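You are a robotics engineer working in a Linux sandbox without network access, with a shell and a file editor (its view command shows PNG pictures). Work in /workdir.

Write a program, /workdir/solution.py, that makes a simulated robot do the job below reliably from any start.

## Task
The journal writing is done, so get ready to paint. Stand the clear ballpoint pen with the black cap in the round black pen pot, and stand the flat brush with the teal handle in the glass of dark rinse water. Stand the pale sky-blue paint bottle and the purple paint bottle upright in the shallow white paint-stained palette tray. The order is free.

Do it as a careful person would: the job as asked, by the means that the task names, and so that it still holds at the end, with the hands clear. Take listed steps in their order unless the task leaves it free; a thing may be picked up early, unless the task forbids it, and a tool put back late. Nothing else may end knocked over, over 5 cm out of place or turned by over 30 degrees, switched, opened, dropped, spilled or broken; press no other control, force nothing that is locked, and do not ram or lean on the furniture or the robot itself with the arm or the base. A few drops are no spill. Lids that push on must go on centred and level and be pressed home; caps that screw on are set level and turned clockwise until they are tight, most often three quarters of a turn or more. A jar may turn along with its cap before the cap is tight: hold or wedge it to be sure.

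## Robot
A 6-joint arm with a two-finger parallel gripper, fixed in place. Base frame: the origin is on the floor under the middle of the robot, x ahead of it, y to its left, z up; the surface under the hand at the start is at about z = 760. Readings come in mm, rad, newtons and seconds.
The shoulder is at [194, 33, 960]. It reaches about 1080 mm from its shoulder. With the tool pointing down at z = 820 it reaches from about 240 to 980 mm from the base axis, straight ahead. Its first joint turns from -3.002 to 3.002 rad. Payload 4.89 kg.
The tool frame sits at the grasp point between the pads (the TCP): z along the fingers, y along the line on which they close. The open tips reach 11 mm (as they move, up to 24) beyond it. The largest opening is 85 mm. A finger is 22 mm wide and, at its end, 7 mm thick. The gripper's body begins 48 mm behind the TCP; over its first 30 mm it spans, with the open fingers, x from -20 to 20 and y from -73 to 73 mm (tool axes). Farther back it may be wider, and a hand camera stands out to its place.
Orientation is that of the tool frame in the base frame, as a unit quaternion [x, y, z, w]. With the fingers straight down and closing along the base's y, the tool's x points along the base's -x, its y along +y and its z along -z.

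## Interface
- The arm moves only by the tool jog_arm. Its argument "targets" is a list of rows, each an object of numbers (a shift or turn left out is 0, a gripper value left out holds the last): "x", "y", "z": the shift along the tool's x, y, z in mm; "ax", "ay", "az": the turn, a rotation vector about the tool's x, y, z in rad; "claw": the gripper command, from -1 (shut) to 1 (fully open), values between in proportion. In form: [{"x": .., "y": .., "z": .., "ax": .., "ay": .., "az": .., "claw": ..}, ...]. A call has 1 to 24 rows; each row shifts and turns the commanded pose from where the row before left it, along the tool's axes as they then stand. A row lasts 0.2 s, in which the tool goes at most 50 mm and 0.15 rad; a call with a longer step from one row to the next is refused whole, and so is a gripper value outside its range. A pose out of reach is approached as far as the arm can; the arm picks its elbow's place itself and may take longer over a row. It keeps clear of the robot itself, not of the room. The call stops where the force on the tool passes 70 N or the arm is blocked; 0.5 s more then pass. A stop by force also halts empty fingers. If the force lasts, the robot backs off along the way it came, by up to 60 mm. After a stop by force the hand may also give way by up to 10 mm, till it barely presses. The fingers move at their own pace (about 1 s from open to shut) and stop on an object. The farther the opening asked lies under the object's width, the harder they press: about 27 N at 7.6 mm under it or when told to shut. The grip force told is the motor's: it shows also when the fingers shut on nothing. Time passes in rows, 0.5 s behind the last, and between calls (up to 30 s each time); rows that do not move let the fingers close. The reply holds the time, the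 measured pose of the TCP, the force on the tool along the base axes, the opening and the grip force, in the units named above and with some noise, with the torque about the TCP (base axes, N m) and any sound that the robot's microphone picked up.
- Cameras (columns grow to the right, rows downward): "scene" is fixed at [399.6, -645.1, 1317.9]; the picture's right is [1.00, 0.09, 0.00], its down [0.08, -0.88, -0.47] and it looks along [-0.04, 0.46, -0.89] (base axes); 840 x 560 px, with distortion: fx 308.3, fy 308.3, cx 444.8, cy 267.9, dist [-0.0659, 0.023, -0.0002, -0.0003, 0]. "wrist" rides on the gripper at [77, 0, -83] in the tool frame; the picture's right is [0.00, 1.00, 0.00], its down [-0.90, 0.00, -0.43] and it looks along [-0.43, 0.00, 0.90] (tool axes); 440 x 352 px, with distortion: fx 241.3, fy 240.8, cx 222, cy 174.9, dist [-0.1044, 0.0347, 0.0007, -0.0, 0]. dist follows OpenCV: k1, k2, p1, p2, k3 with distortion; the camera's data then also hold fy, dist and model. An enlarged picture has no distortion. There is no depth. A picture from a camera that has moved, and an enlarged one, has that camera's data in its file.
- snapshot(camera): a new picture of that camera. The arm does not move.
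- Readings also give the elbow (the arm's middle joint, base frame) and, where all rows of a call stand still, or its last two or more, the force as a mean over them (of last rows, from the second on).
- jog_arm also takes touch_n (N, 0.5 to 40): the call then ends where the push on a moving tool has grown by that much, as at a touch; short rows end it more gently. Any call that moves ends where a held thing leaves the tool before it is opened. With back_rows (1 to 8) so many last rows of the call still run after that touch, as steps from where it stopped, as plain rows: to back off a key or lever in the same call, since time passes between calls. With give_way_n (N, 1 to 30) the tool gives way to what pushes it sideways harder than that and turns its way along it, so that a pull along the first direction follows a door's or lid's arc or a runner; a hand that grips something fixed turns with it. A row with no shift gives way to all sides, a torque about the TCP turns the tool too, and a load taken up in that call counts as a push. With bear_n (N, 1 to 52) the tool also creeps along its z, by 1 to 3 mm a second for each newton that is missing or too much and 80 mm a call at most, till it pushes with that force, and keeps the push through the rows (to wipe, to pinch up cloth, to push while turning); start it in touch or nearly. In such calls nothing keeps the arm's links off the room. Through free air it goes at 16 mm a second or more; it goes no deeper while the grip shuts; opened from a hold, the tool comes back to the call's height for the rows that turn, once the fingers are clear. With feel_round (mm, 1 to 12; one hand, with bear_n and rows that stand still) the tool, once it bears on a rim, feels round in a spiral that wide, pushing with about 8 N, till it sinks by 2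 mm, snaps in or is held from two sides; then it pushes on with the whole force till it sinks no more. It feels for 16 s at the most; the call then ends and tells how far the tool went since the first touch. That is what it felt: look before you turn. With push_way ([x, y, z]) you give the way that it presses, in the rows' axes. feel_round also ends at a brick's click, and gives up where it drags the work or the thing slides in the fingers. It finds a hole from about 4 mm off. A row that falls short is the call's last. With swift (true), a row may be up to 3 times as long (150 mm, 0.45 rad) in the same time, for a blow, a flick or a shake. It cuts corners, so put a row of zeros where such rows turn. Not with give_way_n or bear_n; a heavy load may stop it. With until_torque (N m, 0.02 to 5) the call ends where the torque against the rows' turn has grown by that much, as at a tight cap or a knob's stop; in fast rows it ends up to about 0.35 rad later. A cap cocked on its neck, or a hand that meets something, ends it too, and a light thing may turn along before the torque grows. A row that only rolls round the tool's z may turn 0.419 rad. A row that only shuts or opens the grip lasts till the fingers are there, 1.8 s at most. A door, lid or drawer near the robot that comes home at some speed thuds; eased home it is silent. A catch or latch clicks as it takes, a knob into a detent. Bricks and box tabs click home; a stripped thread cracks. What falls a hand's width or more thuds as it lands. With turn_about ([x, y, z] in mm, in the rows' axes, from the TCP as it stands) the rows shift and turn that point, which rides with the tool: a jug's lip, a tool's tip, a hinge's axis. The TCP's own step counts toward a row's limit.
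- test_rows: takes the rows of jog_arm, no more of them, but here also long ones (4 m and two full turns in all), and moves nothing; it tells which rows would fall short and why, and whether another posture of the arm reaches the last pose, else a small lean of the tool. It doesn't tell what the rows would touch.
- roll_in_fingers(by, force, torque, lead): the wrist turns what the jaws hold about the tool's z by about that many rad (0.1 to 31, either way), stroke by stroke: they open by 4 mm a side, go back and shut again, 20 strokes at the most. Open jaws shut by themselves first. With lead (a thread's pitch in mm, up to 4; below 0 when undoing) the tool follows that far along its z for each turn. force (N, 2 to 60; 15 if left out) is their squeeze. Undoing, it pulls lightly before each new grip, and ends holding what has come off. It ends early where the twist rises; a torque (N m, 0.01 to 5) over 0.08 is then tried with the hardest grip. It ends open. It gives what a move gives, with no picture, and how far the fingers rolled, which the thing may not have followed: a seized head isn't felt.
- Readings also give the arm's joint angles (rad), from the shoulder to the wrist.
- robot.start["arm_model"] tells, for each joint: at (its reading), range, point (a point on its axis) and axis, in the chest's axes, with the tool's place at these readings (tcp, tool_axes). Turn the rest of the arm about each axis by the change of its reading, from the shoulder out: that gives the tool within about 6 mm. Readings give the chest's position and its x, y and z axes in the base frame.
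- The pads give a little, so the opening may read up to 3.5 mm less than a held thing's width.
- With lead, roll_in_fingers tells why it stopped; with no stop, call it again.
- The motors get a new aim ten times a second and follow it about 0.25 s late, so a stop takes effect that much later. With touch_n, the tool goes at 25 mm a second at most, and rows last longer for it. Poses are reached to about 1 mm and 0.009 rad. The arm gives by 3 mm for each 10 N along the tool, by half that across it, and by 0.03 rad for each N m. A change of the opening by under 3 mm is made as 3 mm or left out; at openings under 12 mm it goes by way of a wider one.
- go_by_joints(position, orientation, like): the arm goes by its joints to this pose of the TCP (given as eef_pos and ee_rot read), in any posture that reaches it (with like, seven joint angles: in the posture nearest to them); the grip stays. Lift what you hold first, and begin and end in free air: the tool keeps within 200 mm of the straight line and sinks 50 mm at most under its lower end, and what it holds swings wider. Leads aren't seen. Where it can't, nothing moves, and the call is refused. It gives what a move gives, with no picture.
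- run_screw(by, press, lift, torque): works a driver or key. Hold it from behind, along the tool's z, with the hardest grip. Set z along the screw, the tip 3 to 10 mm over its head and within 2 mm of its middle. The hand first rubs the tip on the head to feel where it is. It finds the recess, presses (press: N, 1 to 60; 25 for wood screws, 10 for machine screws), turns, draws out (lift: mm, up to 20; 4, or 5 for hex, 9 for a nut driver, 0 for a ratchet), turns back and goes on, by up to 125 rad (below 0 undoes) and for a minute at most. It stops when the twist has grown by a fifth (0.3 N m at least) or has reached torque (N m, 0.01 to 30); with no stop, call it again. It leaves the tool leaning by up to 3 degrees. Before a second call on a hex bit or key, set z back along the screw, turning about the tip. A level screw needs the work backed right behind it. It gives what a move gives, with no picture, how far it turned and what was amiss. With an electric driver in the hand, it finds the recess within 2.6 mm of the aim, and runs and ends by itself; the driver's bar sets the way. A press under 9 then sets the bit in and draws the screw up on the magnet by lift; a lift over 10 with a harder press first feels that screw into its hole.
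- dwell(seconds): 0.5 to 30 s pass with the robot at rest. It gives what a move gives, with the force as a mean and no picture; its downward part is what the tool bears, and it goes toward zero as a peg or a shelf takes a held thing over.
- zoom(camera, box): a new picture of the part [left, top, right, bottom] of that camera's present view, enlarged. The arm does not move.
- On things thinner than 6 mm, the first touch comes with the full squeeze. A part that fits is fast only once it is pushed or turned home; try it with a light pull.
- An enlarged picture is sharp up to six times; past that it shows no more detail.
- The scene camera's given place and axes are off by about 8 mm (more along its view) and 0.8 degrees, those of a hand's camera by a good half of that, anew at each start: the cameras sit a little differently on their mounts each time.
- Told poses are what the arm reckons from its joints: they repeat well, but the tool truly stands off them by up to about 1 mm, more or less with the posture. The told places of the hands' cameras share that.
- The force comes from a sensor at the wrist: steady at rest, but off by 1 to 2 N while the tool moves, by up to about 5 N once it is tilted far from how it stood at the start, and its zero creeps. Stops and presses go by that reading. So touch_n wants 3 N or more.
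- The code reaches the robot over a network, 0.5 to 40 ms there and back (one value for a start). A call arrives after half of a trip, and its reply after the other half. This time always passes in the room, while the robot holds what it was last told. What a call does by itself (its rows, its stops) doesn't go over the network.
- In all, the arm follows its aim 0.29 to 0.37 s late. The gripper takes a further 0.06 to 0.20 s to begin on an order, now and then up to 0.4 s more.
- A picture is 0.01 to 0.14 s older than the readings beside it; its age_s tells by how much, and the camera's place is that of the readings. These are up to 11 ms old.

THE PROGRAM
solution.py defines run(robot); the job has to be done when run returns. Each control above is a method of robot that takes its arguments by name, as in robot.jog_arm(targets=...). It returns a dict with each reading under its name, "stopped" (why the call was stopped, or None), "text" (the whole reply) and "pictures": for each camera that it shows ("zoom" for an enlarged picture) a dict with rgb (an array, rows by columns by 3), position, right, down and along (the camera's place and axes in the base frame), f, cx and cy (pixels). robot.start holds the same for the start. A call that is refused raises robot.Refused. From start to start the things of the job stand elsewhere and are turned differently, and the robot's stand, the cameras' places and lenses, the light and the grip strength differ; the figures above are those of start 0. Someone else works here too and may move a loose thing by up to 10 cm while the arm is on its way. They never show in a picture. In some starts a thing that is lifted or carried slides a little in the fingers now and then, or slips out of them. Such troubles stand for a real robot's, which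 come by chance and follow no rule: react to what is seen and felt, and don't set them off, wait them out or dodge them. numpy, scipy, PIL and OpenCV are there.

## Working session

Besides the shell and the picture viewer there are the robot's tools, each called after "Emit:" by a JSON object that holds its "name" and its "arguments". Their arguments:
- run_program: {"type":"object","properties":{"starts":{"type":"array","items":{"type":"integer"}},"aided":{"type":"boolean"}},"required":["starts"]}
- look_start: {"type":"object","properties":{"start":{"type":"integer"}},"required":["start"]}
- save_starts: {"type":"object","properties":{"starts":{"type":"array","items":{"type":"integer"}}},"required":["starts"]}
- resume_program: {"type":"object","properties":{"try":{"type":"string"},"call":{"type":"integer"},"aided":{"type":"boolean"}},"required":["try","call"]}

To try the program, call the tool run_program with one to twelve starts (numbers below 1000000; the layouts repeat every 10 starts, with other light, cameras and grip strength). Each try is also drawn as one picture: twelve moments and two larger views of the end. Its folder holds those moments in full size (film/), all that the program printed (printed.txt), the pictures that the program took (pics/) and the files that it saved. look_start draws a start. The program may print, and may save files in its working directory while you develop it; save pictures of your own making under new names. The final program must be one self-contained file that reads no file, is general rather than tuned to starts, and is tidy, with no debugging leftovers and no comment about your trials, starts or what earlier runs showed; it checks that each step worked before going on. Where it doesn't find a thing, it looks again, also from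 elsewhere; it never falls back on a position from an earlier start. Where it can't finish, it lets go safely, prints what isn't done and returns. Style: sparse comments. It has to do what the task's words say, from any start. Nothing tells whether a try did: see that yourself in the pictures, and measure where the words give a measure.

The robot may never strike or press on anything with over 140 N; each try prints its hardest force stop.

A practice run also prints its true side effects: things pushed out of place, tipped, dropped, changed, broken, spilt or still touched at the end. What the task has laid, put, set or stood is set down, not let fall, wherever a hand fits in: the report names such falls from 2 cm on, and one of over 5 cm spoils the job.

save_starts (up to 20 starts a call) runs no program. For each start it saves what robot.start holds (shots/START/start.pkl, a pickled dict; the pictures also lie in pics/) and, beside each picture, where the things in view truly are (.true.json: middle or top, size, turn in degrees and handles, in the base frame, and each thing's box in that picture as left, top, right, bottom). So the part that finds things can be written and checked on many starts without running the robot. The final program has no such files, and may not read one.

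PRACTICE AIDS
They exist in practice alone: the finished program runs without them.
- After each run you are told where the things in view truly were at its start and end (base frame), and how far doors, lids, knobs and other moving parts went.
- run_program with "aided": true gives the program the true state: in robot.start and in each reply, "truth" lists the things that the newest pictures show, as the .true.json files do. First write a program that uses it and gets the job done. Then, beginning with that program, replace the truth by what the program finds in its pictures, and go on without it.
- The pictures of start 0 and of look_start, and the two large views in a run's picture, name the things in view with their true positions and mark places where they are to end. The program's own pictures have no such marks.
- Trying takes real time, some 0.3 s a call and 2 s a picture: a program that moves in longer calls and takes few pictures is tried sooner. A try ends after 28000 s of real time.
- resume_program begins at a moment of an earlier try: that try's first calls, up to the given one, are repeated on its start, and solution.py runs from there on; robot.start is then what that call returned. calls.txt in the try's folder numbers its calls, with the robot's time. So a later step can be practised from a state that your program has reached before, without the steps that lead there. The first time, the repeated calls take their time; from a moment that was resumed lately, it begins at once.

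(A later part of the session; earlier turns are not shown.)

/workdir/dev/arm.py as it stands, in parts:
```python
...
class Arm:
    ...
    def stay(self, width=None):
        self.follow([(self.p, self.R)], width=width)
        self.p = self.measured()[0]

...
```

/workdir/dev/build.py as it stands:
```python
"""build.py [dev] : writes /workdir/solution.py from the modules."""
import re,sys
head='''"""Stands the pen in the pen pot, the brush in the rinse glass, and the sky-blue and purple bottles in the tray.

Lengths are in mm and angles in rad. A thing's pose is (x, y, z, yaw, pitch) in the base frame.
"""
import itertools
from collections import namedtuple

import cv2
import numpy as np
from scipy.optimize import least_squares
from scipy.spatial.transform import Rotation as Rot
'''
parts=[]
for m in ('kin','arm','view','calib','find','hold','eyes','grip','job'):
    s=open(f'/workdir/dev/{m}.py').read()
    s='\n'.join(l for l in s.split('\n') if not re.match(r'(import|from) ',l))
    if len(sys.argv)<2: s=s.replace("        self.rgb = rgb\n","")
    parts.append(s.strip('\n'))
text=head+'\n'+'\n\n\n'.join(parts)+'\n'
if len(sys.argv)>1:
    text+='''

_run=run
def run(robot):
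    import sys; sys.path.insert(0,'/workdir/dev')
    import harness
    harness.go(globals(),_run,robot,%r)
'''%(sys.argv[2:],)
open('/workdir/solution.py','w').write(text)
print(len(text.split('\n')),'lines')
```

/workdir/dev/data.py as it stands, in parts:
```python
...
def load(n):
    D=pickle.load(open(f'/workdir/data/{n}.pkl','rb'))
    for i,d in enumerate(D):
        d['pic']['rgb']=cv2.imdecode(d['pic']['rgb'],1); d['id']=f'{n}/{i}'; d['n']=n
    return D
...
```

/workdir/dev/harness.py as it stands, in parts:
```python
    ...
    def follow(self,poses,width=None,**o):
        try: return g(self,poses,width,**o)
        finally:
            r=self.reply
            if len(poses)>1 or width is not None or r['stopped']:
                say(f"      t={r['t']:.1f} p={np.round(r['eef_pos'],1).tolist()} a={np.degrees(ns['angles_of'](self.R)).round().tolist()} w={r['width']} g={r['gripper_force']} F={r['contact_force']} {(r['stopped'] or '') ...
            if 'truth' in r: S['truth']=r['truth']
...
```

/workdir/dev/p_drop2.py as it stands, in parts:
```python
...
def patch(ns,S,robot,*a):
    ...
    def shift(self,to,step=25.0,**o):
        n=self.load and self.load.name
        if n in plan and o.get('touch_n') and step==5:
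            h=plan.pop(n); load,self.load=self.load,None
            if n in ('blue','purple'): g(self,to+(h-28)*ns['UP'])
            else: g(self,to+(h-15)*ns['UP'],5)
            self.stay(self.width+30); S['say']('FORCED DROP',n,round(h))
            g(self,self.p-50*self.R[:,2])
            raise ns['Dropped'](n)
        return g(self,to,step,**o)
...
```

Emit:
{"name": "run_program", "arguments": {"starts": [340,341,342,343,344,345,346,347,348,349], "aided": true}}

```text
start 340: the program ran to its end; ended at 379 s after 272 calls; force stops 0; side effects: none; picture: runs/040_start340/film.png
truly, at the start (base frame, mm): ballpoint pen middle [363.0, -661.0, 768.0], turned -175.0 degrees; pen pot middle [161.0, -467.0, 809.0], turned -180.0 degrees; flat brush middle [13.0, -586.0, 765.0], turned 49.0 degrees; rinse glass middle [424.0, -341.0, 800.0], turned 29.0 degrees; paint bottle middle [867.0, -438.0, 807.0], turned 37.0 degrees; palette tray top [606.0, -57.0, 764.0], turned -112.0 degrees; paint bottle middle [869.0, -473.0, 807.0], turned -73.0 degrees; pen cap middle [294.0, -669.0, 769.0], turned -175.0 degrees
truly, at the end (base frame, mm): ballpoint pen middle [155.0, -470.0, 823.0], turned -114.0 degrees; pen pot middle [161.0, -467.0, 809.0], turned -180.0 degrees; flat brush middle [426.0, -373.0, 845.0], turned 92.0 degrees; rinse glass middle [424.0, -341.0, 800.0], turned 29.0 degrees; paint bottle middle [621.0, -22.0, 808.0], turned 62.0 degrees; paint bottle middle [591.0, -91.0, 808.0], turned 66.0 degrees; pen cap middle [128.0, -499.0, 879.0], turned -114.0 degrees; paint towel middle [333.0, -798.0, 774.0], its own corners [[364.0, -690.0, 766.0], [353.0, -693.0, 772.0], [343.0, -685.0, 776.0], [368.0, -696.0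, 783.0]], 27% lying open; kraft art board middle [125.0, -839.0, 761.0], turned -42.0 degrees
truly, parts that move: journal front pages turns from 0 (shut) to 183 (open) degrees: 180.8 at the start, 180.8 to 180.8 on the way, 180.8 at the end; blue paint flip lid turns from 0 (shut) to 150 (open) degrees: -0 at the start, -0 to 0.5 on the way, -0 at the end; pink clip jaw turns from 0 (shut) to 34 (open) degrees: 11.9 at the start, 11.9 to 11.9 on the way, 11.9 at the end; pink paint flip lid turns from 0 (shut) to 150 (open) degrees: -0 at the start, -0 to -0 on the way, -0 at the end; purple paint flip lid turns from 0 (shut) to 150 (open) degrees: -0 at the start, -0 to -0 on the way, -0 at the end; written journal page turns from 0 (shut) to 181 (open) degrees: -0 at the start, -0 to -0 on the way, -0 at the end; stamp case lid turns from 0 (shut) to 175 (open) degrees: -0 at the start, -0 to -0 on the way, -0 at the end
the brush has shifted in the fingers
Done: the pen, the brush and both bottles are in their places.

start 341: the program ran to its end; ended at 351 s after 255 calls; force stops 0; side effects: none; picture: runs/040_start341/film.png
truly, at the start (base frame, mm): ballpoint pen middle [327.0, -696.0, 768.0], turned -175.0 degrees; pen pot middle [45.0, -702.0, 809.0], turned -79.0 degrees; flat brush middle [148.0, -469.0, 765.0], turned -25.0 degrees; rinse glass middle [385.0, -358.0, 800.0], turned -10.0 degrees; paint bottle middle [832.0, -474.0, 807.0], turned 37.0 degrees; palette tray top [574.0, -59.0, 764.0], turned 139.0 degrees; paint bottle middle [833.0, -508.0, 807.0], turned -73.0 degrees; pebble picture offcut middle [683.0, -237.0, 764.0], its own corners [[678.0, -216.0, 764.0], [665.0, -225.0, 764.0], [687.0, -258.0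, 763.0], [700.0, -249.0, 764.0]], 100% lying open; palette tray middle [574.0, -59.0, 769.0], turned 139.0 degrees; cream paper sheet middle [746.0, -233.0, 763.0], its own corners [[741.0, -137.0, 763.0], [651.0, -216.0, 763.0], [750.0, -329.0, 763.0], [840.0, -249.0, 763.0]], 100% lying open; night picture middle [752.0, -244.0, 764.0], its own corners [[763.0, -206.0, 764.0], [714.0, -241.0, 764.0], [742.0, -282.0, 764.0], [791.0, -247.0, 764.0]], 100% lying open; tree picture middle [770.0, -286.0, 765.0], its own corners [[837.0, -255.0, 764.0], [713.0, -238.0, 764.0], [703.0, -318.0, 763.0], [826.0, -334.0, 766.0]], 100% lying open; journal front pages middle [550.0, -578.0, 771.0], turned to 180.8 degrees (shut 0.0, open 183.0); lake picture middle [809.0, -319.0, 765.0], its own corners [[854.0, -284.0, 764.0], [759.0, -290.0, 764.0], [763.0, -354.0, 764.0], [858.0, -349.0, 764.0]], 100% lying open
truly, at the end (base frame, mm): ballpoint pen middle [41.0, -698.0, 822.0], turned 123.0 degrees; pen pot middle [45.0, -702.0, 809.0], turned -79.0 degrees; flat brush middle [372.0, -387.0, 844.0], turned 72.0 degrees; rinse glass middle [385.0, -358.0, 800.0], turned -10.0 degrees; paint bottle middle [603.0, -83.0, 808.0], turned 65.0 degrees; palette tray top [574.0, -59.0, 764.0], turned 139.0 degrees; paint bottle middle [546.0, -34.0, 808.0], turned -31.0 degrees; pen cap middle [3.0, -683.0, 878.0], turned 123.0 degrees; kraft art board middle [90.0, -875.0, 761.0], turned -42.0 degrees; paint towel middle [298.0, -834.0, 774.0], its own corners [[329.0, -726.0, 766.0], [318.0, -728.0, 772.0], [307.0, -720.0, 776.0], [332.0, -731.0, 783.0]], 27% lying open; wooden stamp middle [-10.0, -1008.0, 773.0], turned -138.0 degrees; wooden stamp middle [43.0, -1061.0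, 773.0], turned -131.0 degrees
truly, parts that move: journal front pages turns from 0 (shut) to 183 (open) degrees: 180.8 at the start, 180.8 to 180.8 on the way, 180.8 at the end; blue paint flip lid turns from 0 (shut) to 150 (open) degrees: -0 at the start, -0 to 0.1 on the way, -0 at the end; pink paint flip lid turns from 0 (shut) to 150 (open) degrees: -0 at the start, -0 to -0 on the way, -0 at the end; pink clip jaw turns from 0 (shut) to 34 (open) degrees: 11.9 at the start, 11.9 to 11.9 on the way, 11.9 at the end; purple paint flip lid turns from 0 (shut) to 150 (open) degrees: -0 at the start, -0 to 0.1 on the way, -0 at the end; written journal page turns from 0 (shut) to 181 (open) degrees: -0 at the start, -0 to -0 on the way, -0 at the end; heat tool switch slides from 0 (shut) to 12 (open) mm: 0 at the start, 0 to 0 on the way, 0 at the end; stamp case lid turns from 0 (shut) to 175 (open) degrees: -0 at the start, -0 to -0 on the way, -0 at the end
Done: the pen, the brush and both bottles are in their places.

start 342: the program ran to its end; ended at 352 s after 258 calls; force stops 0; side effects: none; picture: runs/040_start342/film.png
truly, at the start (base frame, mm): ballpoint pen middle [724.0, -261.0, 768.0], turned -130.0 degrees; pen pot middle [455.0, -536.0, 809.0], turned 73.0 degrees; flat brush middle [494.0, -277.0, 765.0], turned -173.0 degrees; rinse glass middle [417.0, -156.0, 800.0], turned 94.0 degrees; paint bottle middle [923.0, 253.0, 807.0], turned 82.0 degrees; palette tray top [449.0, 186.0, 764.0], turned -106.0 degrees; paint bottle middle [948.0, 230.0, 807.0], turned -28.0 degrees; journal front pages middle [798.0, -20.0, 771.0], turned to 180.8 degrees (shut 0.0, open 183.0); pink clip jaw middle [871.0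, 74.0, 783.0], turned to 11.9 degrees (shut 0.0, open 34.0); pink clip middle [873.0, 76.0, 771.0], turned -136.0 degrees; palette tray middle [449.0, 186.0, 769.0], turned -106.0 degrees; blue paint flip lid middle [923.0, 253.0, 859.0], turned to -0.0 degrees (shut 0.0, open 150.0); paint bottle cap middle [923.0, 253.0, 848.0], turned 82.0 degrees; purple paint flip lid middle [949.0, 230.0, 859.0], turned to -0.0 degrees (shut 0.0, open 150.0); pink paint flip lid middle [966.0, 199.0, 859.0], turned to -0.0 degrees (shut 0.0, open 150.0)
truly, at the end (base frame, mm): ballpoint pen middle [449.0, -535.0, 822.0], turned 163.0 degrees; pen pot middle [455.0, -536.0, 809.0], turned 73.0 degrees; flat brush middle [441.0, -134.0, 844.0], turned -138.0 degrees; rinse glass middle [417.0, -156.0, 800.0], turned 94.0 degrees; paint bottle middle [453.0, 227.0, 808.0], turned 179.0 degrees; paint bottle middle [445.0, 149.0, 808.0], turned -29.0 degrees; pen cap middle [410.0, -541.0, 878.0], turned 163.0 degrees; kraft art board middle [682.0, -555.0, 761.0], turned 3.0 degrees; wooden stamp middle [705.0, -720.0, 773.0], turned -93.0 degrees; wooden stamp middle [780.0, -720.0, 773.0], turned -86.0 degrees; paint towel middle [800.0, -379.0, 774.0], its own corners [[746.0, -281.0, 766.0], [740.0, -290.0, 772.0], [727.0, -292.0, 776.0], [752.0, -282.0, 783.0]], 27% lying open
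truly, parts that move: journal front pages turns from 0 (shut) to 183 (open) degrees: 180.8 at the start, 180.8 to 180.8 on the way, 180.8 at the end; pink clip jaw turns from 0 (shut) to 34 (open) degrees: 11.9 at the start, 11.9 to 11.9 on the way, 11.9 at the end; blue paint flip lid turns from 0 (shut) to 150 (open) degrees: -0 at the start, -0 to 0.2 on the way, -0 at the end; purple paint flip lid turns from 0 (shut) to 150 (open) degrees: -0 at the start, -0 to 0.1 on the way, -0 at the end; pink paint flip lid turns from 0 (shut) to 150 (open) degrees: -0 at the start, -0 to -0 on the way, -0 at the end; written journal page turns from 0 (shut) to 181 (open) degrees: -0 at the start, -0 to -0 on the way, -0 at the end; stamp case lid turns from 0 (shut) to 175 (open) degrees: -0 at the start, -0 to -0 on the way, -0 at the end; blank journal page turns from 0 (shut) to 181 (open) degrees: -0 at the start, -0 to -0 on the way, -0 at the end
the blue has slid to its thin end
the purple has slid to its thin end
Done: the pen, the brush and both bottles are in their places.

start 343: the program ran to its end; ended at 345 s after 261 calls; force stops 0; side effects: none; picture: runs/040_start343/film.png
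truly, at the start (base frame, mm): ballpoint pen middle [674.0, -311.0, 768.0], turned -130.0 degrees; pen pot middle [538.0, -468.0, 811.0], turned 95.0 degrees; flat brush middle [337.0, -472.0, 765.0], turned 104.0 degrees; rinse glass middle [511.0, -118.0, 800.0], turned 75.0 degrees; paint bottle middle [873.0, 203.0, 807.0], turned 82.0 degrees; palette tray top [382.0, 81.0, 764.0], turned 80.0 degrees; paint bottle middle [898.0, 180.0, 807.0], turned -28.0 degrees; pen cap middle [631.0, -365.0, 769.0], turned -130.0 degrees; paint towel middle [750.0, -429.0, 774.0], its own corners [[696.0, -331.0, 766.0], [690.0, -340.0, 772.0], [677.0, -342.0, 776.0], [702.0, -332.0, 783.0]], 27% lying open; kraft art board middle [632.0, -605.0, 761.0], turned 3.0 degrees
truly, at the end (base frame, mm): ballpoint pen middle [531.0, -467.0, 824.0], turned -157.0 degrees; pen pot middle [538.0, -468.0, 811.0], turned 95.0 degrees; flat brush middle [526.0, -90.0, 845.0], turned -120.0 degrees; rinse glass middle [511.0, -118.0, 800.0], turned 75.0 degrees; paint bottle middle [390.0, 119.0, 808.0], turned 56.0 degrees; paint bottle middle [375.0, 44.0, 808.0], turned -88.0 degrees; pen cap middle [490.0, -478.0, 878.0], turned -157.0 degrees; kraft art board middle [632.0, -605.0, 761.0], turned 3.0 degrees; paint towel middle [750.0, -429.0, 774.0], its own corners [[696.0, -331.0, 766.0], [690.0, -340.0, 772.0], [677.0, -342.0, 776.0], [702.0, -332.0, 783.0]], 27% lying open; wooden stamp middle [655.0, -770.0, 773.0], turned -93.0 degrees; wooden stamp middle [730.0, -770.0, 773.0], turned -86.0 degrees; heat tool switch middle [898.0, -638.0, 812.0], slid to 0.0 (shut 0.0, open 12.0); heat tool middle [875.0, -650.0, 784.0], turned -152.0 degrees
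truly, parts that move: journal front pages turns from 0 (shut) to 183 (open) degrees: 180.8 at the start, 180.8 to 180.8 on the way, 180.8 at the end; pink clip jaw turns from 0 (shut) to 34 (open) degrees: 11.9 at the start, 11.9 to 11.9 on the way, 11.9 at the end; blue paint flip lid turns from 0 (shut) to 150 (open) degrees: -0 at the start, -0 to 0.1 on the way, -0 at the end; purple paint flip lid turns from 0 (shut) to 150 (open) degrees: -0 at the start, -0 to 0.2 on the way, -0 at the end; pink paint flip lid turns from 0 (shut) to 150 (open) degrees: -0 at the start, -0 to -0 on the way, -0 at the end; written journal page turns from 0 (shut) to 181 (open) degrees: -0 at the start, -0 to -0 on the way, -0 at the end; blank journal page turns from 0 (shut) to 181 (open) degrees: -0 at the start, -0 to -0 on the way, -0 at the end; stamp case lid turns from 0 (shut) to 175 (open) degrees: -0 at the start, -0 to -0 on the way, -0 at the end
Done: the pen, the brush and both bottles are in their places.

start 344: the program ran to its end; ended at 372 s after 256 calls; force stops 0; side effects: none; picture: runs/040_start344/film.png
truly, at the start (base frame, mm): ballpoint pen middle [363.0, -661.0, 768.0], turned -175.0 degrees; pen pot middle [87.0, -699.0, 809.0], turned 104.0 degrees; flat brush middle [81.0, -558.0, 765.0], turned 49.0 degrees; rinse glass middle [270.0, -349.0, 800.0], turned 21.0 degrees; paint bottle middle [867.0, -438.0, 807.0], turned 37.0 degrees; palette tray top [625.0, -34.0, 764.0], turned -84.0 degrees; paint bottle middle [869.0, -473.0, 807.0], turned -73.0 degrees
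truly, at the end (base frame, mm): ballpoint pen middle [83.0, -695.0, 823.0], turned 123.0 degrees; pen pot middle [87.0, -699.0, 809.0], turned 104.0 degrees; flat brush middle [297.0, -332.0, 845.0], turned -145.0 degrees; rinse glass middle [270.0, -349.0, 800.0], turned 21.0 degrees; paint bottle middle [629.0, -70.0, 808.0], turned 50.0 degrees; paint bottle middle [620.0, 6.0, 808.0], turned -41.0 degrees; pen cap middle [45.0, -681.0, 878.0], turned 123.0 degrees; kraft art board middle [125.0, -839.0, 761.0], turned -42.0 degrees; paint towel middle [333.0, -798.0, 774.0], its own corners [[364.0, -690.0, 766.0], [353.0, -693.0, 772.0], [343.0, -685.0, 776.0], [368.0, -695.0, 783.0]], 27% lying open; wooden stamp middle [25.0, -972.0, 773.0], turned -138.0 degrees; wooden stamp middle [78.0, -1025.0, 773.0], turned -131.0 degrees; wooden stamp middle [11.0, -1057.0, 773.0], turned -129.0 degrees; heat tool middle [265.0, -1043.0, 784.0], turned 163.0 degrees
truly, parts that move: journal front pages turns from 0 (shut) to 183 (open) degrees: 180.8 at the start, 180.8 to 180.8 on the way, 180.8 at the end; blue paint flip lid turns from 0 (shut) to 150 (open) degrees: -0 at the start, -0 to 0.2 on the way, -0 at the end; pink clip jaw turns from 0 (shut) to 34 (open) degrees: 11.9 at the start, 11.9 to 11.9 on the way, 11.9 at the end; pink paint flip lid turns from 0 (shut) to 150 (open) degrees: -0 at the start, -0 to -0 on the way, -0 at the end; purple paint flip lid turns from 0 (shut) to 150 (open) degrees: -0 at the start, -0 to 0.1 on the way, 0 at the end; written journal page turns from 0 (shut) to 181 (open) degrees: -0 at the start, -0 to -0 on the way, -0 at the end; blank journal page turns from 0 (shut) to 181 (open) degrees: -0 at the start, -0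 to -0 on the way, -0 at the end; stamp case lid turns from 0 (shut) to 175 (open) degrees: -0 at the start, -0 to -0 on the way, -0 at the end
Done: the pen, the brush and both bottles are in their places.

start 345: the program ran to its end; ended at 368 s after 270 calls; force stops 0; side effects: none; picture: runs/040_start345/film.png
truly, at the start (base frame, mm): ballpoint pen middle [674.0, -211.0, 768.0], turned -130.0 degrees; pen pot middle [368.0, -457.0, 809.0], turned 174.0 degrees; flat brush middle [391.0, -219.0, 765.0], turned -127.0 degrees; rinse glass middle [490.0, 86.0, 800.0], turned -87.0 degrees; paint bottle middle [873.0, 303.0, 807.0], turned 82.0 degrees; palette tray top [434.0, 318.0, 764.0], turned -82.0 degrees; paint bottle middle [899.0, 280.0, 807.0], turned -28.0 degrees; pen cap middle [631.0, -265.0, 769.0], turned -130.0 degrees; journal front pages middle [748.0, 29.0, 771.0], turned to 180.8 degrees (shut 0.0, open 183.0); written journal page middle [812.0, -89.0, 775.0], turned to -0.0 degrees (shut 0.0, open 181.0); art journal middle [815.0, -89.0, 769.0], turned -61.0 degrees; paint towel middle [750.0, -329.0, 774.0], its own corners [[695.0, -231.0, 766.0], [690.0, -240.0, 772.0], [677.0, -242.0, 776.0], [702.0, -232.0, 783.0]], 27% lying open; cling stamp middle [887.0, -205.0, 769.0], turned -90.0 degrees
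truly, at the end (base frame, mm): ballpoint pen middle [362.0, -456.0, 822.0], turned 173.0 degrees; pen pot middle [368.0, -457.0, 809.0], turned 174.0 degrees; flat brush middle [492.0, 118.0, 845.0], turned -93.0 degrees; rinse glass middle [490.0, 86.0, 800.0], turned -87.0 degrees; paint bottle middle [428.0, 355.0, 808.0], turned 133.0 degrees; palette tray top [434.0, 318.0, 764.0], turned -82.0 degrees; paint bottle middle [439.0, 280.0, 808.0], turned 90.0 degrees; pen cap middle [322.0, -453.0, 877.0], turned 173.0 degrees; kraft art board middle [632.0, -505.0, 761.0], turned 3.0 degrees; wooden stamp middle [655.0, -670.0, 773.0], turned -93.0 degrees
truly, parts that move: journal front pages turns from 0 (shut) to 183 (open) degrees: 180.8 at the start, 180.8 to 180.8 on the way, 180.8 at the end; written journal page turns from 0 (shut) to 181 (open) degrees: -0 at the start, -0 to -0 on the way, -0 at the end; blue paint flip lid turns from 0 (shut) to 150 (open) degrees: -0 at the start, -0 to 0.5 on the way, -0 at the end; pink paint flip lid turns from 0 (shut) to 150 (open) degrees: -0 at the start, -0 to -0 on the way, -0 at the end; purple paint flip lid turns from 0 (shut) to 150 (open) degrees: -0 at the start, -0 to 0.4 on the way, 0 at the end; pink clip jaw turns from 0 (shut) to 34 (open) degrees: 11.9 at the start, 11.9 to 11.9 on the way, 11.9 at the end; stamp case lid turns from 0 (shut) to 175 (open) degrees: -0 at the start, -0 to -0 on the way, -0 at the end; heat tool switch slides from 0 (shut) to 12 (open) mm: 0 at the start, 0 to 0 on the way, 0 at the end
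Done: the pen, the brush and both bottles are in their places.

start 346: the program ran to its end; ended at 354 s after 258 calls; force stops 0; side effects: none; picture: runs/040_start346/film.png
truly, at the start (base frame, mm): ballpoint pen middle [674.0, -261.0, 768.0], turned -130.0 degrees; pen pot middle [439.0, -506.0, 809.0], turned 111.0 degrees; flat brush middle [559.0, -395.0, 765.0], turned 92.0 degrees; rinse glass middle [540.0, -70.0, 800.0], turned 61.0 degrees; paint bottle middle [873.0, 253.0, 807.0], turned 82.0 degrees; palette tray top [382.0, -22.0, 764.0], turned -86.0 degrees; paint bottle middle [898.0, 230.0, 807.0], turned -28.0 degrees
truly, at the end (base frame, mm): ballpoint pen middle [433.0, -504.0, 823.0], turned -154.0 degrees; pen pot middle [439.0, -506.0, 809.0], turned 111.0 degrees; flat brush middle [554.0, -99.0, 844.0], turned 114.0 degrees; rinse glass middle [540.0, -70.0, 800.0], turned 61.0 degrees; paint bottle middle [385.0, -60.0, 808.0], turned 75.0 degrees; palette tray top [382.0, -22.0, 764.0], turned -86.0 degrees; paint bottle middle [379.0, 18.0, 808.0], turned 101.0 degrees; pen cap middle [394.0, -508.0, 879.0], turned -154.0 degrees; kraft art board middle [632.0, -555.0, 761.0], turned 3.0 degrees; wooden stamp middle [655.0, -720.0, 773.0], turned -93.0 degrees; paint towel middle [750.0, -379.0, 774.0], its own corners [[696.0, -281.0, 766.0], [690.0, -290.0, 772.0], [677.0, -292.0, 776.0], [702.0, -282.0, 783.0]], 27% lying open; wooden stamp middle [730.0, -720.0, 773.0], turned -86.0 degrees
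truly, parts that move: journal front pages turns from 0 (shut) to 183 (open) degrees: 180.8 at the start, 180.8 to 180.8 on the way, 180.8 at the end; blue paint flip lid turns from 0 (shut) to 150 (open) degrees: -0 at the start, -0 to 0.3 on the way, -0 at the end; purple paint flip lid turns from 0 (shut) to 150 (open) degrees: -0 at the start, -0 to 0.3 on the way, 0 at the end; pink paint flip lid turns from 0 (shut) to 150 (open) degrees: -0 at the start, -0 to -0 on the way, -0 at the end; pink clip jaw turns from 0 (shut) to 34 (open) degrees: 11.9 at the start, 11.9 to 11.9 on the way, 11.9 at the end; written journal page turns from 0 (shut) to 181 (open) degrees: -0 at the start, -0 to -0 on the way, -0 at the end; stamp case lid turns from 0 (shut) to 175 (open) degrees: -0 at the start, -0 to -0 on the way, -0 at the end; heat tool switch slides from 0 (shut) to 12 (open) mm: 0 at the start, 0 to 0 on the way, 0 at the end
Done: the pen, the brush and both bottles are in their places.

start 347: the program ran to its end; ended at 358 s after 273 calls; force stops 0; side effects: none; picture: runs/040_start347/film.png
truly, at the start (base frame, mm): ballpoint pen middle [624.0, -261.0, 768.0], turned -130.0 degrees; pen pot middle [384.0, -568.0, 809.0], turned -1.0 degrees; flat brush middle [298.0, -370.0, 765.0], turned -75.0 degrees; rinse glass middle [348.0, -79.0, 800.0], turned 60.0 degrees; paint bottle middle [823.0, 253.0, 807.0], turned 82.0 degrees; palette tray top [386.0, 229.0, 764.0], turned -82.0 degrees; paint bottle middle [849.0, 230.0, 807.0], turned -28.0 degrees; pen cap middle [581.0, -315.0, 769.0], turned -130.0 degrees
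truly, at the end (base frame, mm): ballpoint pen middle [378.0, -567.0, 822.0], turned 158.0 degrees; pen pot middle [384.0, -568.0, 809.0], turned -1.0 degrees; flat brush middle [330.0, -106.0, 845.0], turned 51.0 degrees; rinse glass middle [348.0, -79.0, 800.0], turned 60.0 degrees; paint bottle middle [390.0, 192.0, 808.0], turned 49.0 degrees; paint bottle middle [385.0, 271.0, 808.0], turned -70.0 degrees; pen cap middle [338.0, -565.0, 878.0], turned 158.0 degrees; kraft art board middle [582.0, -555.0, 761.0], turned 3.0 degrees; wooden stamp middle [605.0, -720.0, 773.0], turned -93.0 degrees; wooden stamp middle [680.0, -720.0, 773.0], turned -86.0 degrees; wooden stamp middle [655.0, -790.0, 773.0], turned -84.0 degrees; paint towel middle [700.0, -379.0, 774.0], its own corners [[645.0, -281.0, 766.0], [640.0, -290.0, 772.0], [627.0, -292.0, 776.0], [652.0, -282.0, 783.0]], 27% lying open
truly, parts that move: journal front pages turns from 0 (shut) to 183 (open) degrees: 180.8 at the start, 180.8 to 180.8 on the way, 180.8 at the end; written journal page turns from 0 (shut) to 181 (open) degrees: -0 at the start, -0 to -0 on the way, -0 at the end; pink clip jaw turns from 0 (shut) to 34 (open) degrees: 11.9 at the start, 11.9 to 11.9 on the way, 11.9 at the end; blue paint flip lid turns from 0 (shut) to 150 (open) degrees: -0 at the start, -0 to -0 on the way, -0 at the end; purple paint flip lid turns from 0 (shut) to 150 (open) degrees: -0 at the start, -0 to 0.1 on the way, -0 at the end; pink paint flip lid turns from 0 (shut) to 150 (open) degrees: -0 at the start, -0 to -0 on the way, -0 at the end; stamp case lid turns from 0 (shut) to 175 (open) degrees: -0 at the start, -0 to -0 on the way, -0 at the end; heat tool switch slides from 0 (shut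) to 12 (open) mm: 0 at the start, 0 to 0 on the way, 0 at the end
the purple has slid to its thin end
Done: the pen, the brush and both bottles are in their places.

start 348: the program ran to its end; ended at 398 s after 294 calls; force stops 0; side effects: none; picture: runs/040_start348/film.png
truly, at the start (base frame, mm): ballpoint pen middle [674.0, -311.0, 768.0], turned -130.0 degrees; pen pot middle [367.0, -571.0, 809.0], turned 104.0 degrees; flat brush middle [386.0, -468.0, 765.0], turned 168.0 degrees; rinse glass middle [487.0, -127.0, 800.0], turned 18.0 degrees; paint bottle middle [873.0, 203.0, 807.0], turned 82.0 degrees; palette tray top [439.0, 81.0, 764.0], turned -58.0 degrees; paint bottle middle [899.0, 180.0, 807.0], turned -28.0 degrees; palette tray middle [439.0, 81.0, 769.0], turned -58.0 degrees; pebble picture offcut middle [600.0, 265.0, 764.0], its own corners [[582.0, 277.0, 764.0], [579.0, 261.0, 764.0], [618.0, 253.0, 763.0], [621.0, 269.0, 764.0]], 100% lying open; cream paper sheet middle [642.0, 312.0, 763.0], its own corners [[571.0, 377.0, 763.0], [564.0, 257.0, 763.0], [713.0, 248.0, 763.0], [721.0, 368.0, 763.0]], 100% lying open; night picture middle [655.0, 309.0, 764.0], its own corners [[635.0, 343.0, 764.0], [625.0, 284.0, 764.0], [674.0, 275.0, 764.0], [685.0, 334.0, 764.0]], 100% lying open; tree picture middle [697.0, 292.0, 765.0], its own corners [[722.0, 361.0, 764.0], [623.0, 285.0, 764.0], [672.0, 222.0, 763.0], [771.0, 298.0, 766.0]], 100% lying open; blue paint flip lid middle [873.0, 203.0, 859.0], turned to -0.0 degrees (shut 0.0, open 150.0); paint bottle cap middle [873.0, 203.0, 848.0], turned 82.0 degrees; lake picture middle [748.0, 296.0, 765.0], its own corners [[755.0, 353.0, 764.0],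 [692.0, 282.0, 764.0], [740.0, 239.0, 764.0], [804.0, 309.0, 764.0]], 100% lying open; purple paint flip lid middle [899.0, 180.0, 859.0], turned to -0.0 degrees (shut 0.0, open 150.0)
truly, at the end (base frame, mm): ballpoint pen middle [361.0, -569.0, 823.0], turned -165.0 degrees; pen pot middle [367.0, -571.0, 809.0], turned 104.0 degrees; flat brush middle [504.0, -155.0, 844.0], turned 117.0 degrees; rinse glass middle [487.0, -127.0, 800.0], turned 18.0 degrees; paint bottle middle [460.0, 50.0, 808.0], turned 89.0 degrees; palette tray top [439.0, 81.0, 764.0], turned -58.0 degrees; paint bottle middle [419.0, 111.0, 808.0], turned 47.0 degrees; pen cap middle [322.0, -566.0, 879.0], turned -165.0 degrees; kraft art board middle [632.0, -605.0, 761.0], turned 3.0 degrees; wooden stamp middle [655.0, -770.0, 773.0], turned -93.0 degrees
truly, parts that move: blue paint flip lid turns from 0 (shut) to 150 (open) degrees: -0 at the start, -0 to -0 on the way, -0 at the end; purple paint flip lid turns from 0 (shut) to 150 (open) degrees: -0 at the start, -0 to 0.1 on the way, -0 at the end; journal front pages turns from 0 (shut) to 183 (open) degrees: 180.8 at the start, 180.8 to 180.8 on the way, 180.8 at the end; pink clip jaw turns from 0 (shut) to 34 (open) degrees: 11.9 at the start, 11.9 to 11.9 on the way, 11.9 at the end; pink paint flip lid turns from 0 (shut) to 150 (open) degrees: -0 at the start, -0 to -0 on the way, -0 at the end; written journal page turns from 0 (shut) to 181 (open) degrees: -0 at the start, -0 to -0 on the way, -0 at the end; blank journal page turns from 0 (shut) to 181 (open) degrees: -0 at the start, -0 to -0 on the way, -0 at the end; stamp case lid turns from 0 (shut) to 175 (open) degrees: -0 at the start, -0 to -0 on the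 way, -0 at the end
the purple slipped out of the fingers; looking for it
Done: the pen, the brush and both bottles are in their places.

start 349: the program ran to its end; ended at 369 s after 265 calls; force stops 0; side effects: none; picture: runs/040_start349/film.png
truly, at the start (base frame, mm): ballpoint pen middle [624.0, -261.0, 768.0], turned -130.0 degrees; pen pot middle [418.0, -598.0, 809.0], turned -79.0 degrees; flat brush middle [474.0, -198.0, 765.0], turned 78.0 degrees; rinse glass middle [456.0, -27.0, 800.0], turned 55.0 degrees; paint bottle middle [823.0, 253.0, 807.0], turned 82.0 degrees; palette tray top [361.0, 246.0, 764.0], turned -22.0 degrees; paint bottle middle [848.0, 230.0, 807.0], turned -28.0 degrees; pen cap middle [581.0, -315.0, 769.0], turned -130.0 degrees; kraft art board middle [582.0, -555.0, 761.0], turned 3.0 degrees; paint towel middle [700.0, -379.0, 774.0], its own corners [[646.0, -281.0, 766.0], [640.0, -290.0, 772.0], [627.0, -292.0, 776.0], [652.0, -282.0, 783.0]], 27% lying open
truly, at the end (base frame, mm): ballpoint pen middle [412.0, -597.0, 822.0], turned 161.0 degrees; pen pot middle [418.0, -598.0, 809.0], turned -79.0 degrees; flat brush middle [463.0, 4.0, 844.0], turned -106.0 degrees; rinse glass middle [456.0, -27.0, 800.0], turned 55.0 degrees; paint bottle middle [396.0, 233.0, 808.0], turned 49.0 degrees; palette tray top [361.0, 246.0, 764.0], turned -22.0 degrees; pen cap middle [372.0, -602.0, 878.0], turned 161.0 degrees; kraft art board middle [582.0, -555.0, 761.0], turned 3.0 degrees; wooden stamp middle [605.0, -720.0, 773.0], turned -93.0 degrees; wooden stamp middle [680.0, -720.0, 773.0], turned -86.0 degrees; wooden stamp middle [655.0, -790.0, 773.0], turned -84.0 degrees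; paint towel middle [700.0, -379.0, 774.0], its own corners [[646.0, -281.0, 766.0], [640.0, -290.0, 772.0], [627.0, -292.0, 776.0], [652.0, -282.0, 783.0]], 27% lying open; wooden stamp middle [730.0, -790.0, 773.0], turned -98.0 degrees
truly, parts that move: journal front pages turns from 0 (shut) to 183 (open) degrees: 180.8 at the start, 180.8 to 180.8 on the way, 180.8 at the end; written journal page turns from 0 (shut) to 181 (open) degrees: -0 at the start, -0 to -0 on the way, -0 at the end; pink clip jaw turns from 0 (shut) to 34 (open) degrees: 11.9 at the start, 11.9 to 11.9 on the way, 11.9 at the end; blue paint flip lid turns from 0 (shut) to 150 (open) degrees: -0 at the start, -0 to 0.7 on the way, -0 at the end; purple paint flip lid turns from 0 (shut) to 150 (open) degrees: -0 at the start, -0 to 0.6 on the way, 0 at the end; pink paint flip lid turns from 0 (shut) to 150 (open) degrees: -0 at the start, -0 to -0 on the way, -0 at the end; stamp case lid turns from 0 (shut) to 175 (open) degrees: -0 at the start, -0 to -0 on the way, -0 at the end; heat tool switch slides from 0 (shut) to 12 (open) mm: 0 at the start, 0 to 0 on the way, 0 at the end
the brush has shifted in the fingers
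Done: the pen, the brush and both bottles are in their places.
```

```bash
cd /workdir/runs; for r in 342 347; do echo == $r; grep -B4 -A12 'has slid' 040_start$r/log.txt | grep -v '#[0-9]' | cut -c1-165; done; for r in 340 349; do echo == $r; grep -B6 -A14 'has shifted' 040_start$r/log.txt | grep -v '#[0-9]'| cut -c1-165; done
```

```text
== 342
   follow_up blue (1.00 [923.8, 253.2, 851.5, 0.0, 90.0]) ok
   grasp blue final True open 52 cost 0.0 there [923.5 253.2 823. ] end [10. -0. 59.]
      t=107.5 p=[924.5, 252.6, 822.8] a=[-42.0, 10.0, 0.0] w=52.5 g=0.0 F=[-0.3, -0.5, 0.2]  
      t=108.9 p=[924.5, 252.5, 822.9] a=[-42.0, 10.0, 0.0] w=34.9 g=31.9 F=[0.0, -0.1, 0.2]  
PRINT the blue has slid to its thin end
      t=110.8 p=[924.3, 252.5, 882.1] a=[-42.0, 10.0, 0.0] w=28.8 g=33.1 F=[-0.2, -0.6, -0.6]  
   pick (blue) -> True
      t=115.1 p=[535.6, 121.0, 999.1] a=[23.0, -14.0, 0.0] w=28.8 g=32.8 F=[0.0, 0.0, -0.7]  
   examine (tray [449.7, 186.2, 777.0, 254.4, 0.0]) -> (1.00 [448.5, 186.9, 777.0, 254.6, 0.0] _)
   locate (tray) -> ([448.5, 186.9, 777.0, 254.6, 0.0] _)
>> stand_bottle (blue [448.5, 186.9, 777.0, 254.6, 0.0] False)
      t=118.3 p=[458.5, 224.3, 986.2] a=[55.0, 10.0, 0.0] w=28.8 g=32.9 F=[-0.3, -0.4, -0.6]  
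      t=122.5 p=[459.5, 223.5, 898.6] a=[55.0, 10.0, 0.0] w=28.8 g=32.4 F=[-0.1, -0.6, -0.9]  
   rate_again (_ tray _) -> 0.90
      t=125.8 p=[459.7, 224.4, 879.8] a=[55.0, 10.0, 0.0] w=28.8 g=33.0 F=[-0.5, -0.7, 1.0] stopped in row 10: TOUCH 
--
      t=156.0 p=[949.2, 229.5, 823.1] a=[-48.0, 20.0, 0.0] w=52.5 g=0.1 F=[-0.8, -0.3, 0.0]  
      t=157.4 p=[949.1, 229.6, 823.3] a=[-48.0, 20.0, 0.0] w=34.9 g=32.4 F=[-1.0, 0.0, 0.1]  
      t=158.8 p=[948.7, 230.2, 882.5] a=[-48.0, 20.0, 0.0] w=34.6 g=32.7 F=[-0.3, -0.9, -1.5]  
   pick (purple) -> True
PRINT the purple has slid to its thin end
      t=163.4 p=[513.6, 111.7, 964.0] a=[8.0, -14.0, 0.0] w=28.8 g=32.5 F=[-0.2, -0.1, -0.9]  
   examine (tray [449.1, 187.2, 777.0, 74.5, 0.0]) -> (1.00 [448.0, 186.8, 777.0, 254.7, 0.0] _)
   locate (tray) -> ([448.0, 186.8, 777.0, 254.7, 0.0] _)
>> stand_bottle (purple [448.0, 186.8, 777.0, 254.7, 0.0] False)
      t=167.8 p=[438.2, 149.8, 985.8] a=[-55.0, 20.0, 0.0] w=28.8 g=33.2 F=[-0.3, -0.5, -0.4]  
      t=172.0 p=[438.3, 150.4, 899.5] a=[-55.0, 20.0, 0.0] w=28.8 g=32.4 F=[-0.1, 0.0, -0.6]  
   rate_again (_ tray _) -> 0.72
      t=177.0 p=[438.6, 150.4, 860.3] a=[-55.0, 20.0, 0.0] w=28.8 g=33.2 F=[-0.2, -0.7, 1.1] stopped in row 18: TOUCH 
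      t=178.2 p=[438.6, 150.4, 860.3] a=[-55.0, 20.0, 0.0] w=55.0 g=0.1 F=[0.0, -0.9, 0.5]  
      t=179.6 p=[425.7, 168.7, 921.9] a=[-55.0, 20.0, 0.0] w=55.0 g=0.1 F=[0.3, -0.6, 0.1]  
== 347
   follow_up purple (1.00 [849.0, 230.7, 851.5, 0.0, 90.0]) ok
   grasp purple final True open 52 cost 0.0 there [849.  229.4 823. ] end [10. -0. 59.]
      t=159.6 p=[848.5, 230.0, 823.3] a=[-78.0, 10.0, -0.0] w=51.9 g=0.0 F=[0.7, 0.4, 1.1]  
      t=161.1 p=[848.7, 229.6, 823.4] a=[-78.0, 10.0, -0.0] w=34.8 g=22.6 F=[0.5, 0.9, 0.9]  
PRINT the purple has slid to its thin end
      t=162.5 p=[849.0, 229.7, 882.8] a=[-78.0, 10.0, -0.0] w=28.5 g=22.6 F=[0.9, 1.5, -0.8] stopped in row 4: the held thing left the tool 
   pick (purple) -> True
      t=166.8 p=[451.5, 143.5, 999.1] a=[-112.0, -14.0, 0.0] w=28.8 g=22.6 F=[-0.2, 0.2, -0.5]  
   examine (tray [386.1, 229.4, 777.0, 97.6, 0.0]) -> (0.88 [385.6, 233.6, 777.0, 97.7, 0.0] _)
   locate (tray) -> ([385.6, 233.6, 777.0, 97.7, 0.0] _)
>> stand_bottle (purple [385.6, 233.6, 777.0, 97.7, 0.0] False)
      t=170.1 p=[380.4, 270.4, 986.3] a=[-105.0, 10.0, -0.0] w=28.8 g=23.2 F=[0.5, 0.8, 0.4]  
      t=174.4 p=[380.7, 270.4, 899.0] a=[-105.0, 10.0, -0.0] w=28.8 g=23.0 F=[0.5, 0.5, 0.4]  
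   rate_again (_ tray _) -> 0.95
      t=178.1 p=[380.6, 271.0, 877.7] a=[-105.0, 10.0, -0.0] w=28.8 g=23.2 F=[0.8, 0.3, 2.7] stopped in row 11: TOUCH 
== 340
   examine (glass [423.4, -340.6, 840.0, 0.0, 90.0]) -> (0.94 [423.9, -339.8, 840.0, 0.0, 90.0] _)
   locate (glass) -> ([423.9, -339.8, 840.0, 0.0, 90.0] _)
>> stand_stick (brush [423.9, -339.8, 840.0, 0.0, 90.0] False)
      t=243.0 p=[420.2, -385.7, 983.5] a=[-95.0, 59.0, -0.0] w=8.7 g=34.4 F=[1.5, 3.3, 1.6]  
   hold brush 120 [118.   0.  57.] 19
PRINT the brush has shifted in the fingers
      t=246.5 p=[429.0, -393.0, 989.4] a=[-85.0, 40.0, 0.0] w=8.7 g=35.4 F=[1.5, 1.9, 0.8]  
   hold brush 123 [118.   0.  61.] 20
      t=250.4 p=[428.0, -394.1, 949.7] a=[-85.0, 40.0, 0.0] w=8.7 g=35.1 F=[1.2, 2.3, 0.7]  
      t=252.9 p=[425.6, -372.8, 910.4] a=[-85.0, 40.0, 0.0] w=8.7 g=34.7 F=[0.6, 2.1, 1.4]  
   hold brush 123 [118.   0.  56.] 19
   rate_again (_ glass _) -> 1.00
      t=258.6 p=[425.8, -372.1, 886.8] a=[-85.0, 40.0, -0.0] w=8.7 g=35.1 F=[0.9, 1.8, 2.1] stopped in row 18: TOUCH 
      t=260.8 p=[425.8, -371.8, 888.7] a=[-85.0, 40.0, -0.0] w=32.4 g=0.0 F=[1.3, 2.5, 1.1]  
      t=262.3 p=[421.7, -329.4, 938.5] a=[-85.0, 40.0, -0.0] w=32.4 g=0.0 F=[1.1, 2.3, 1.0]  
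   stand_stick (brush [423.9, -339.8, 840.0, 0.0, 90.0] False) -> True
>> is_home (brush)
      t=265.9 p=[373.5, -360.4, 988.0] a=[-157.0, -14.0, 0.0] w=85.1 g=0.0 F=[0.7, -1.3, -0.4]  
== 349
   examine (glass [455.9, -26.8, 840.0, 0.0, 90.0]) -> (0.98 [455.5, -27.2, 840.0, 0.0, 90.0] _)
   locate (glass) -> ([455.5, -27.2, 840.0, 0.0, 90.0] _)
>> stand_stick (brush [455.5, -27.2, 840.0, 0.0, 90.0] False)
      t=219.7 p=[474.5, 14.3, 983.2] a=[65.0, 59.0, 0.0] w=9.6 g=43.1 F=[0.4, -0.9, -1.6]  
   hold brush 120 [112.   0.  69.] 24
PRINT the brush has shifted in the fingers
      t=223.4 p=[469.5, 22.8, 991.4] a=[75.0, 35.0, 0.0] w=9.6 g=42.7 F=[0.2, 0.1, -0.6]  
   hold brush 123 [114.   0.  64.] 22
      t=227.3 p=[468.7, 22.8, 950.7] a=[75.0, 35.0, -0.0] w=9.6 g=42.6 F=[0.2, -0.1, -1.0]  
      t=229.8 p=[463.4, 2.2, 912.1] a=[75.0, 35.0, -0.0] w=9.6 g=43.2 F=[0.6, 0.1, -0.4]  
   hold brush 123 [116.   0.  55.] 19
   rate_again (_ glass _) -> 1.00
      t=235.7 p=[463.2, 3.0, 886.8] a=[75.0, 35.0, 0.0] w=9.6 g=42.4 F=[0.2, 0.5, -0.2] stopped in row 20: TOUCH 
      t=237.9 p=[463.3, 3.0, 888.5] a=[75.0, 35.0, 0.0] w=31.6 g=0.0 F=[0.1, 0.0, -0.7]  
      t=239.4 p=[453.3, -32.9, 941.3] a=[75.0, 35.0, 0.0] w=31.6 g=0.0 F=[0.0, 0.7, -0.6]  
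   stand_stick (brush [455.5, -27.2, 840.0, 0.0, 90.0] False) -> True
>> is_home (brush)
      t=241.8 p=[449.4, 26.7, 985.8] a=[98.0, -14.0, 0.0] w=85.2 g=0.0 F=[0.8, 0.2, -1.2]  
```

```bash
cd /workdir/dev; cat > p_drop3.py <<'E'
"""Practice only: bottles only, each let slip once during its lift."""
import numpy as np, os
def patch(ns,S,robot,*a):
    rng=np.random.default_rng(int.from_bytes(os.urandom(4),'big'))
    plan={n:float(rng.uniform(25,150)) for n in ('blue','purple')}
    S['say']('PLAN',plan)
    ns['HOMES'].pop('brush'); ns['HOMES'].pop('pen')
    A=ns['Arm']; g=A.shift
    def shift(self,to,step=25.0,**o):
        n=self.load and self.load.name
        if n in plan and step==15:
            h=plan.pop(n); load,self.load=self.load,None; w=self.width
            g(self,self.p+h*ns['UP'])
            self.follow([(self.p+k*10*ns['UP'],self.R) for k in range(1,6)],w+5); S['say']('FORCED DROP',n,round(h)); print('drop',n,round(h))
            self.load=load; return self.stay(0)
        return g(self,to,step,**o)
    A.shift=shift
E
python build.py dev p_drop3
```

```text
1326 lines
```

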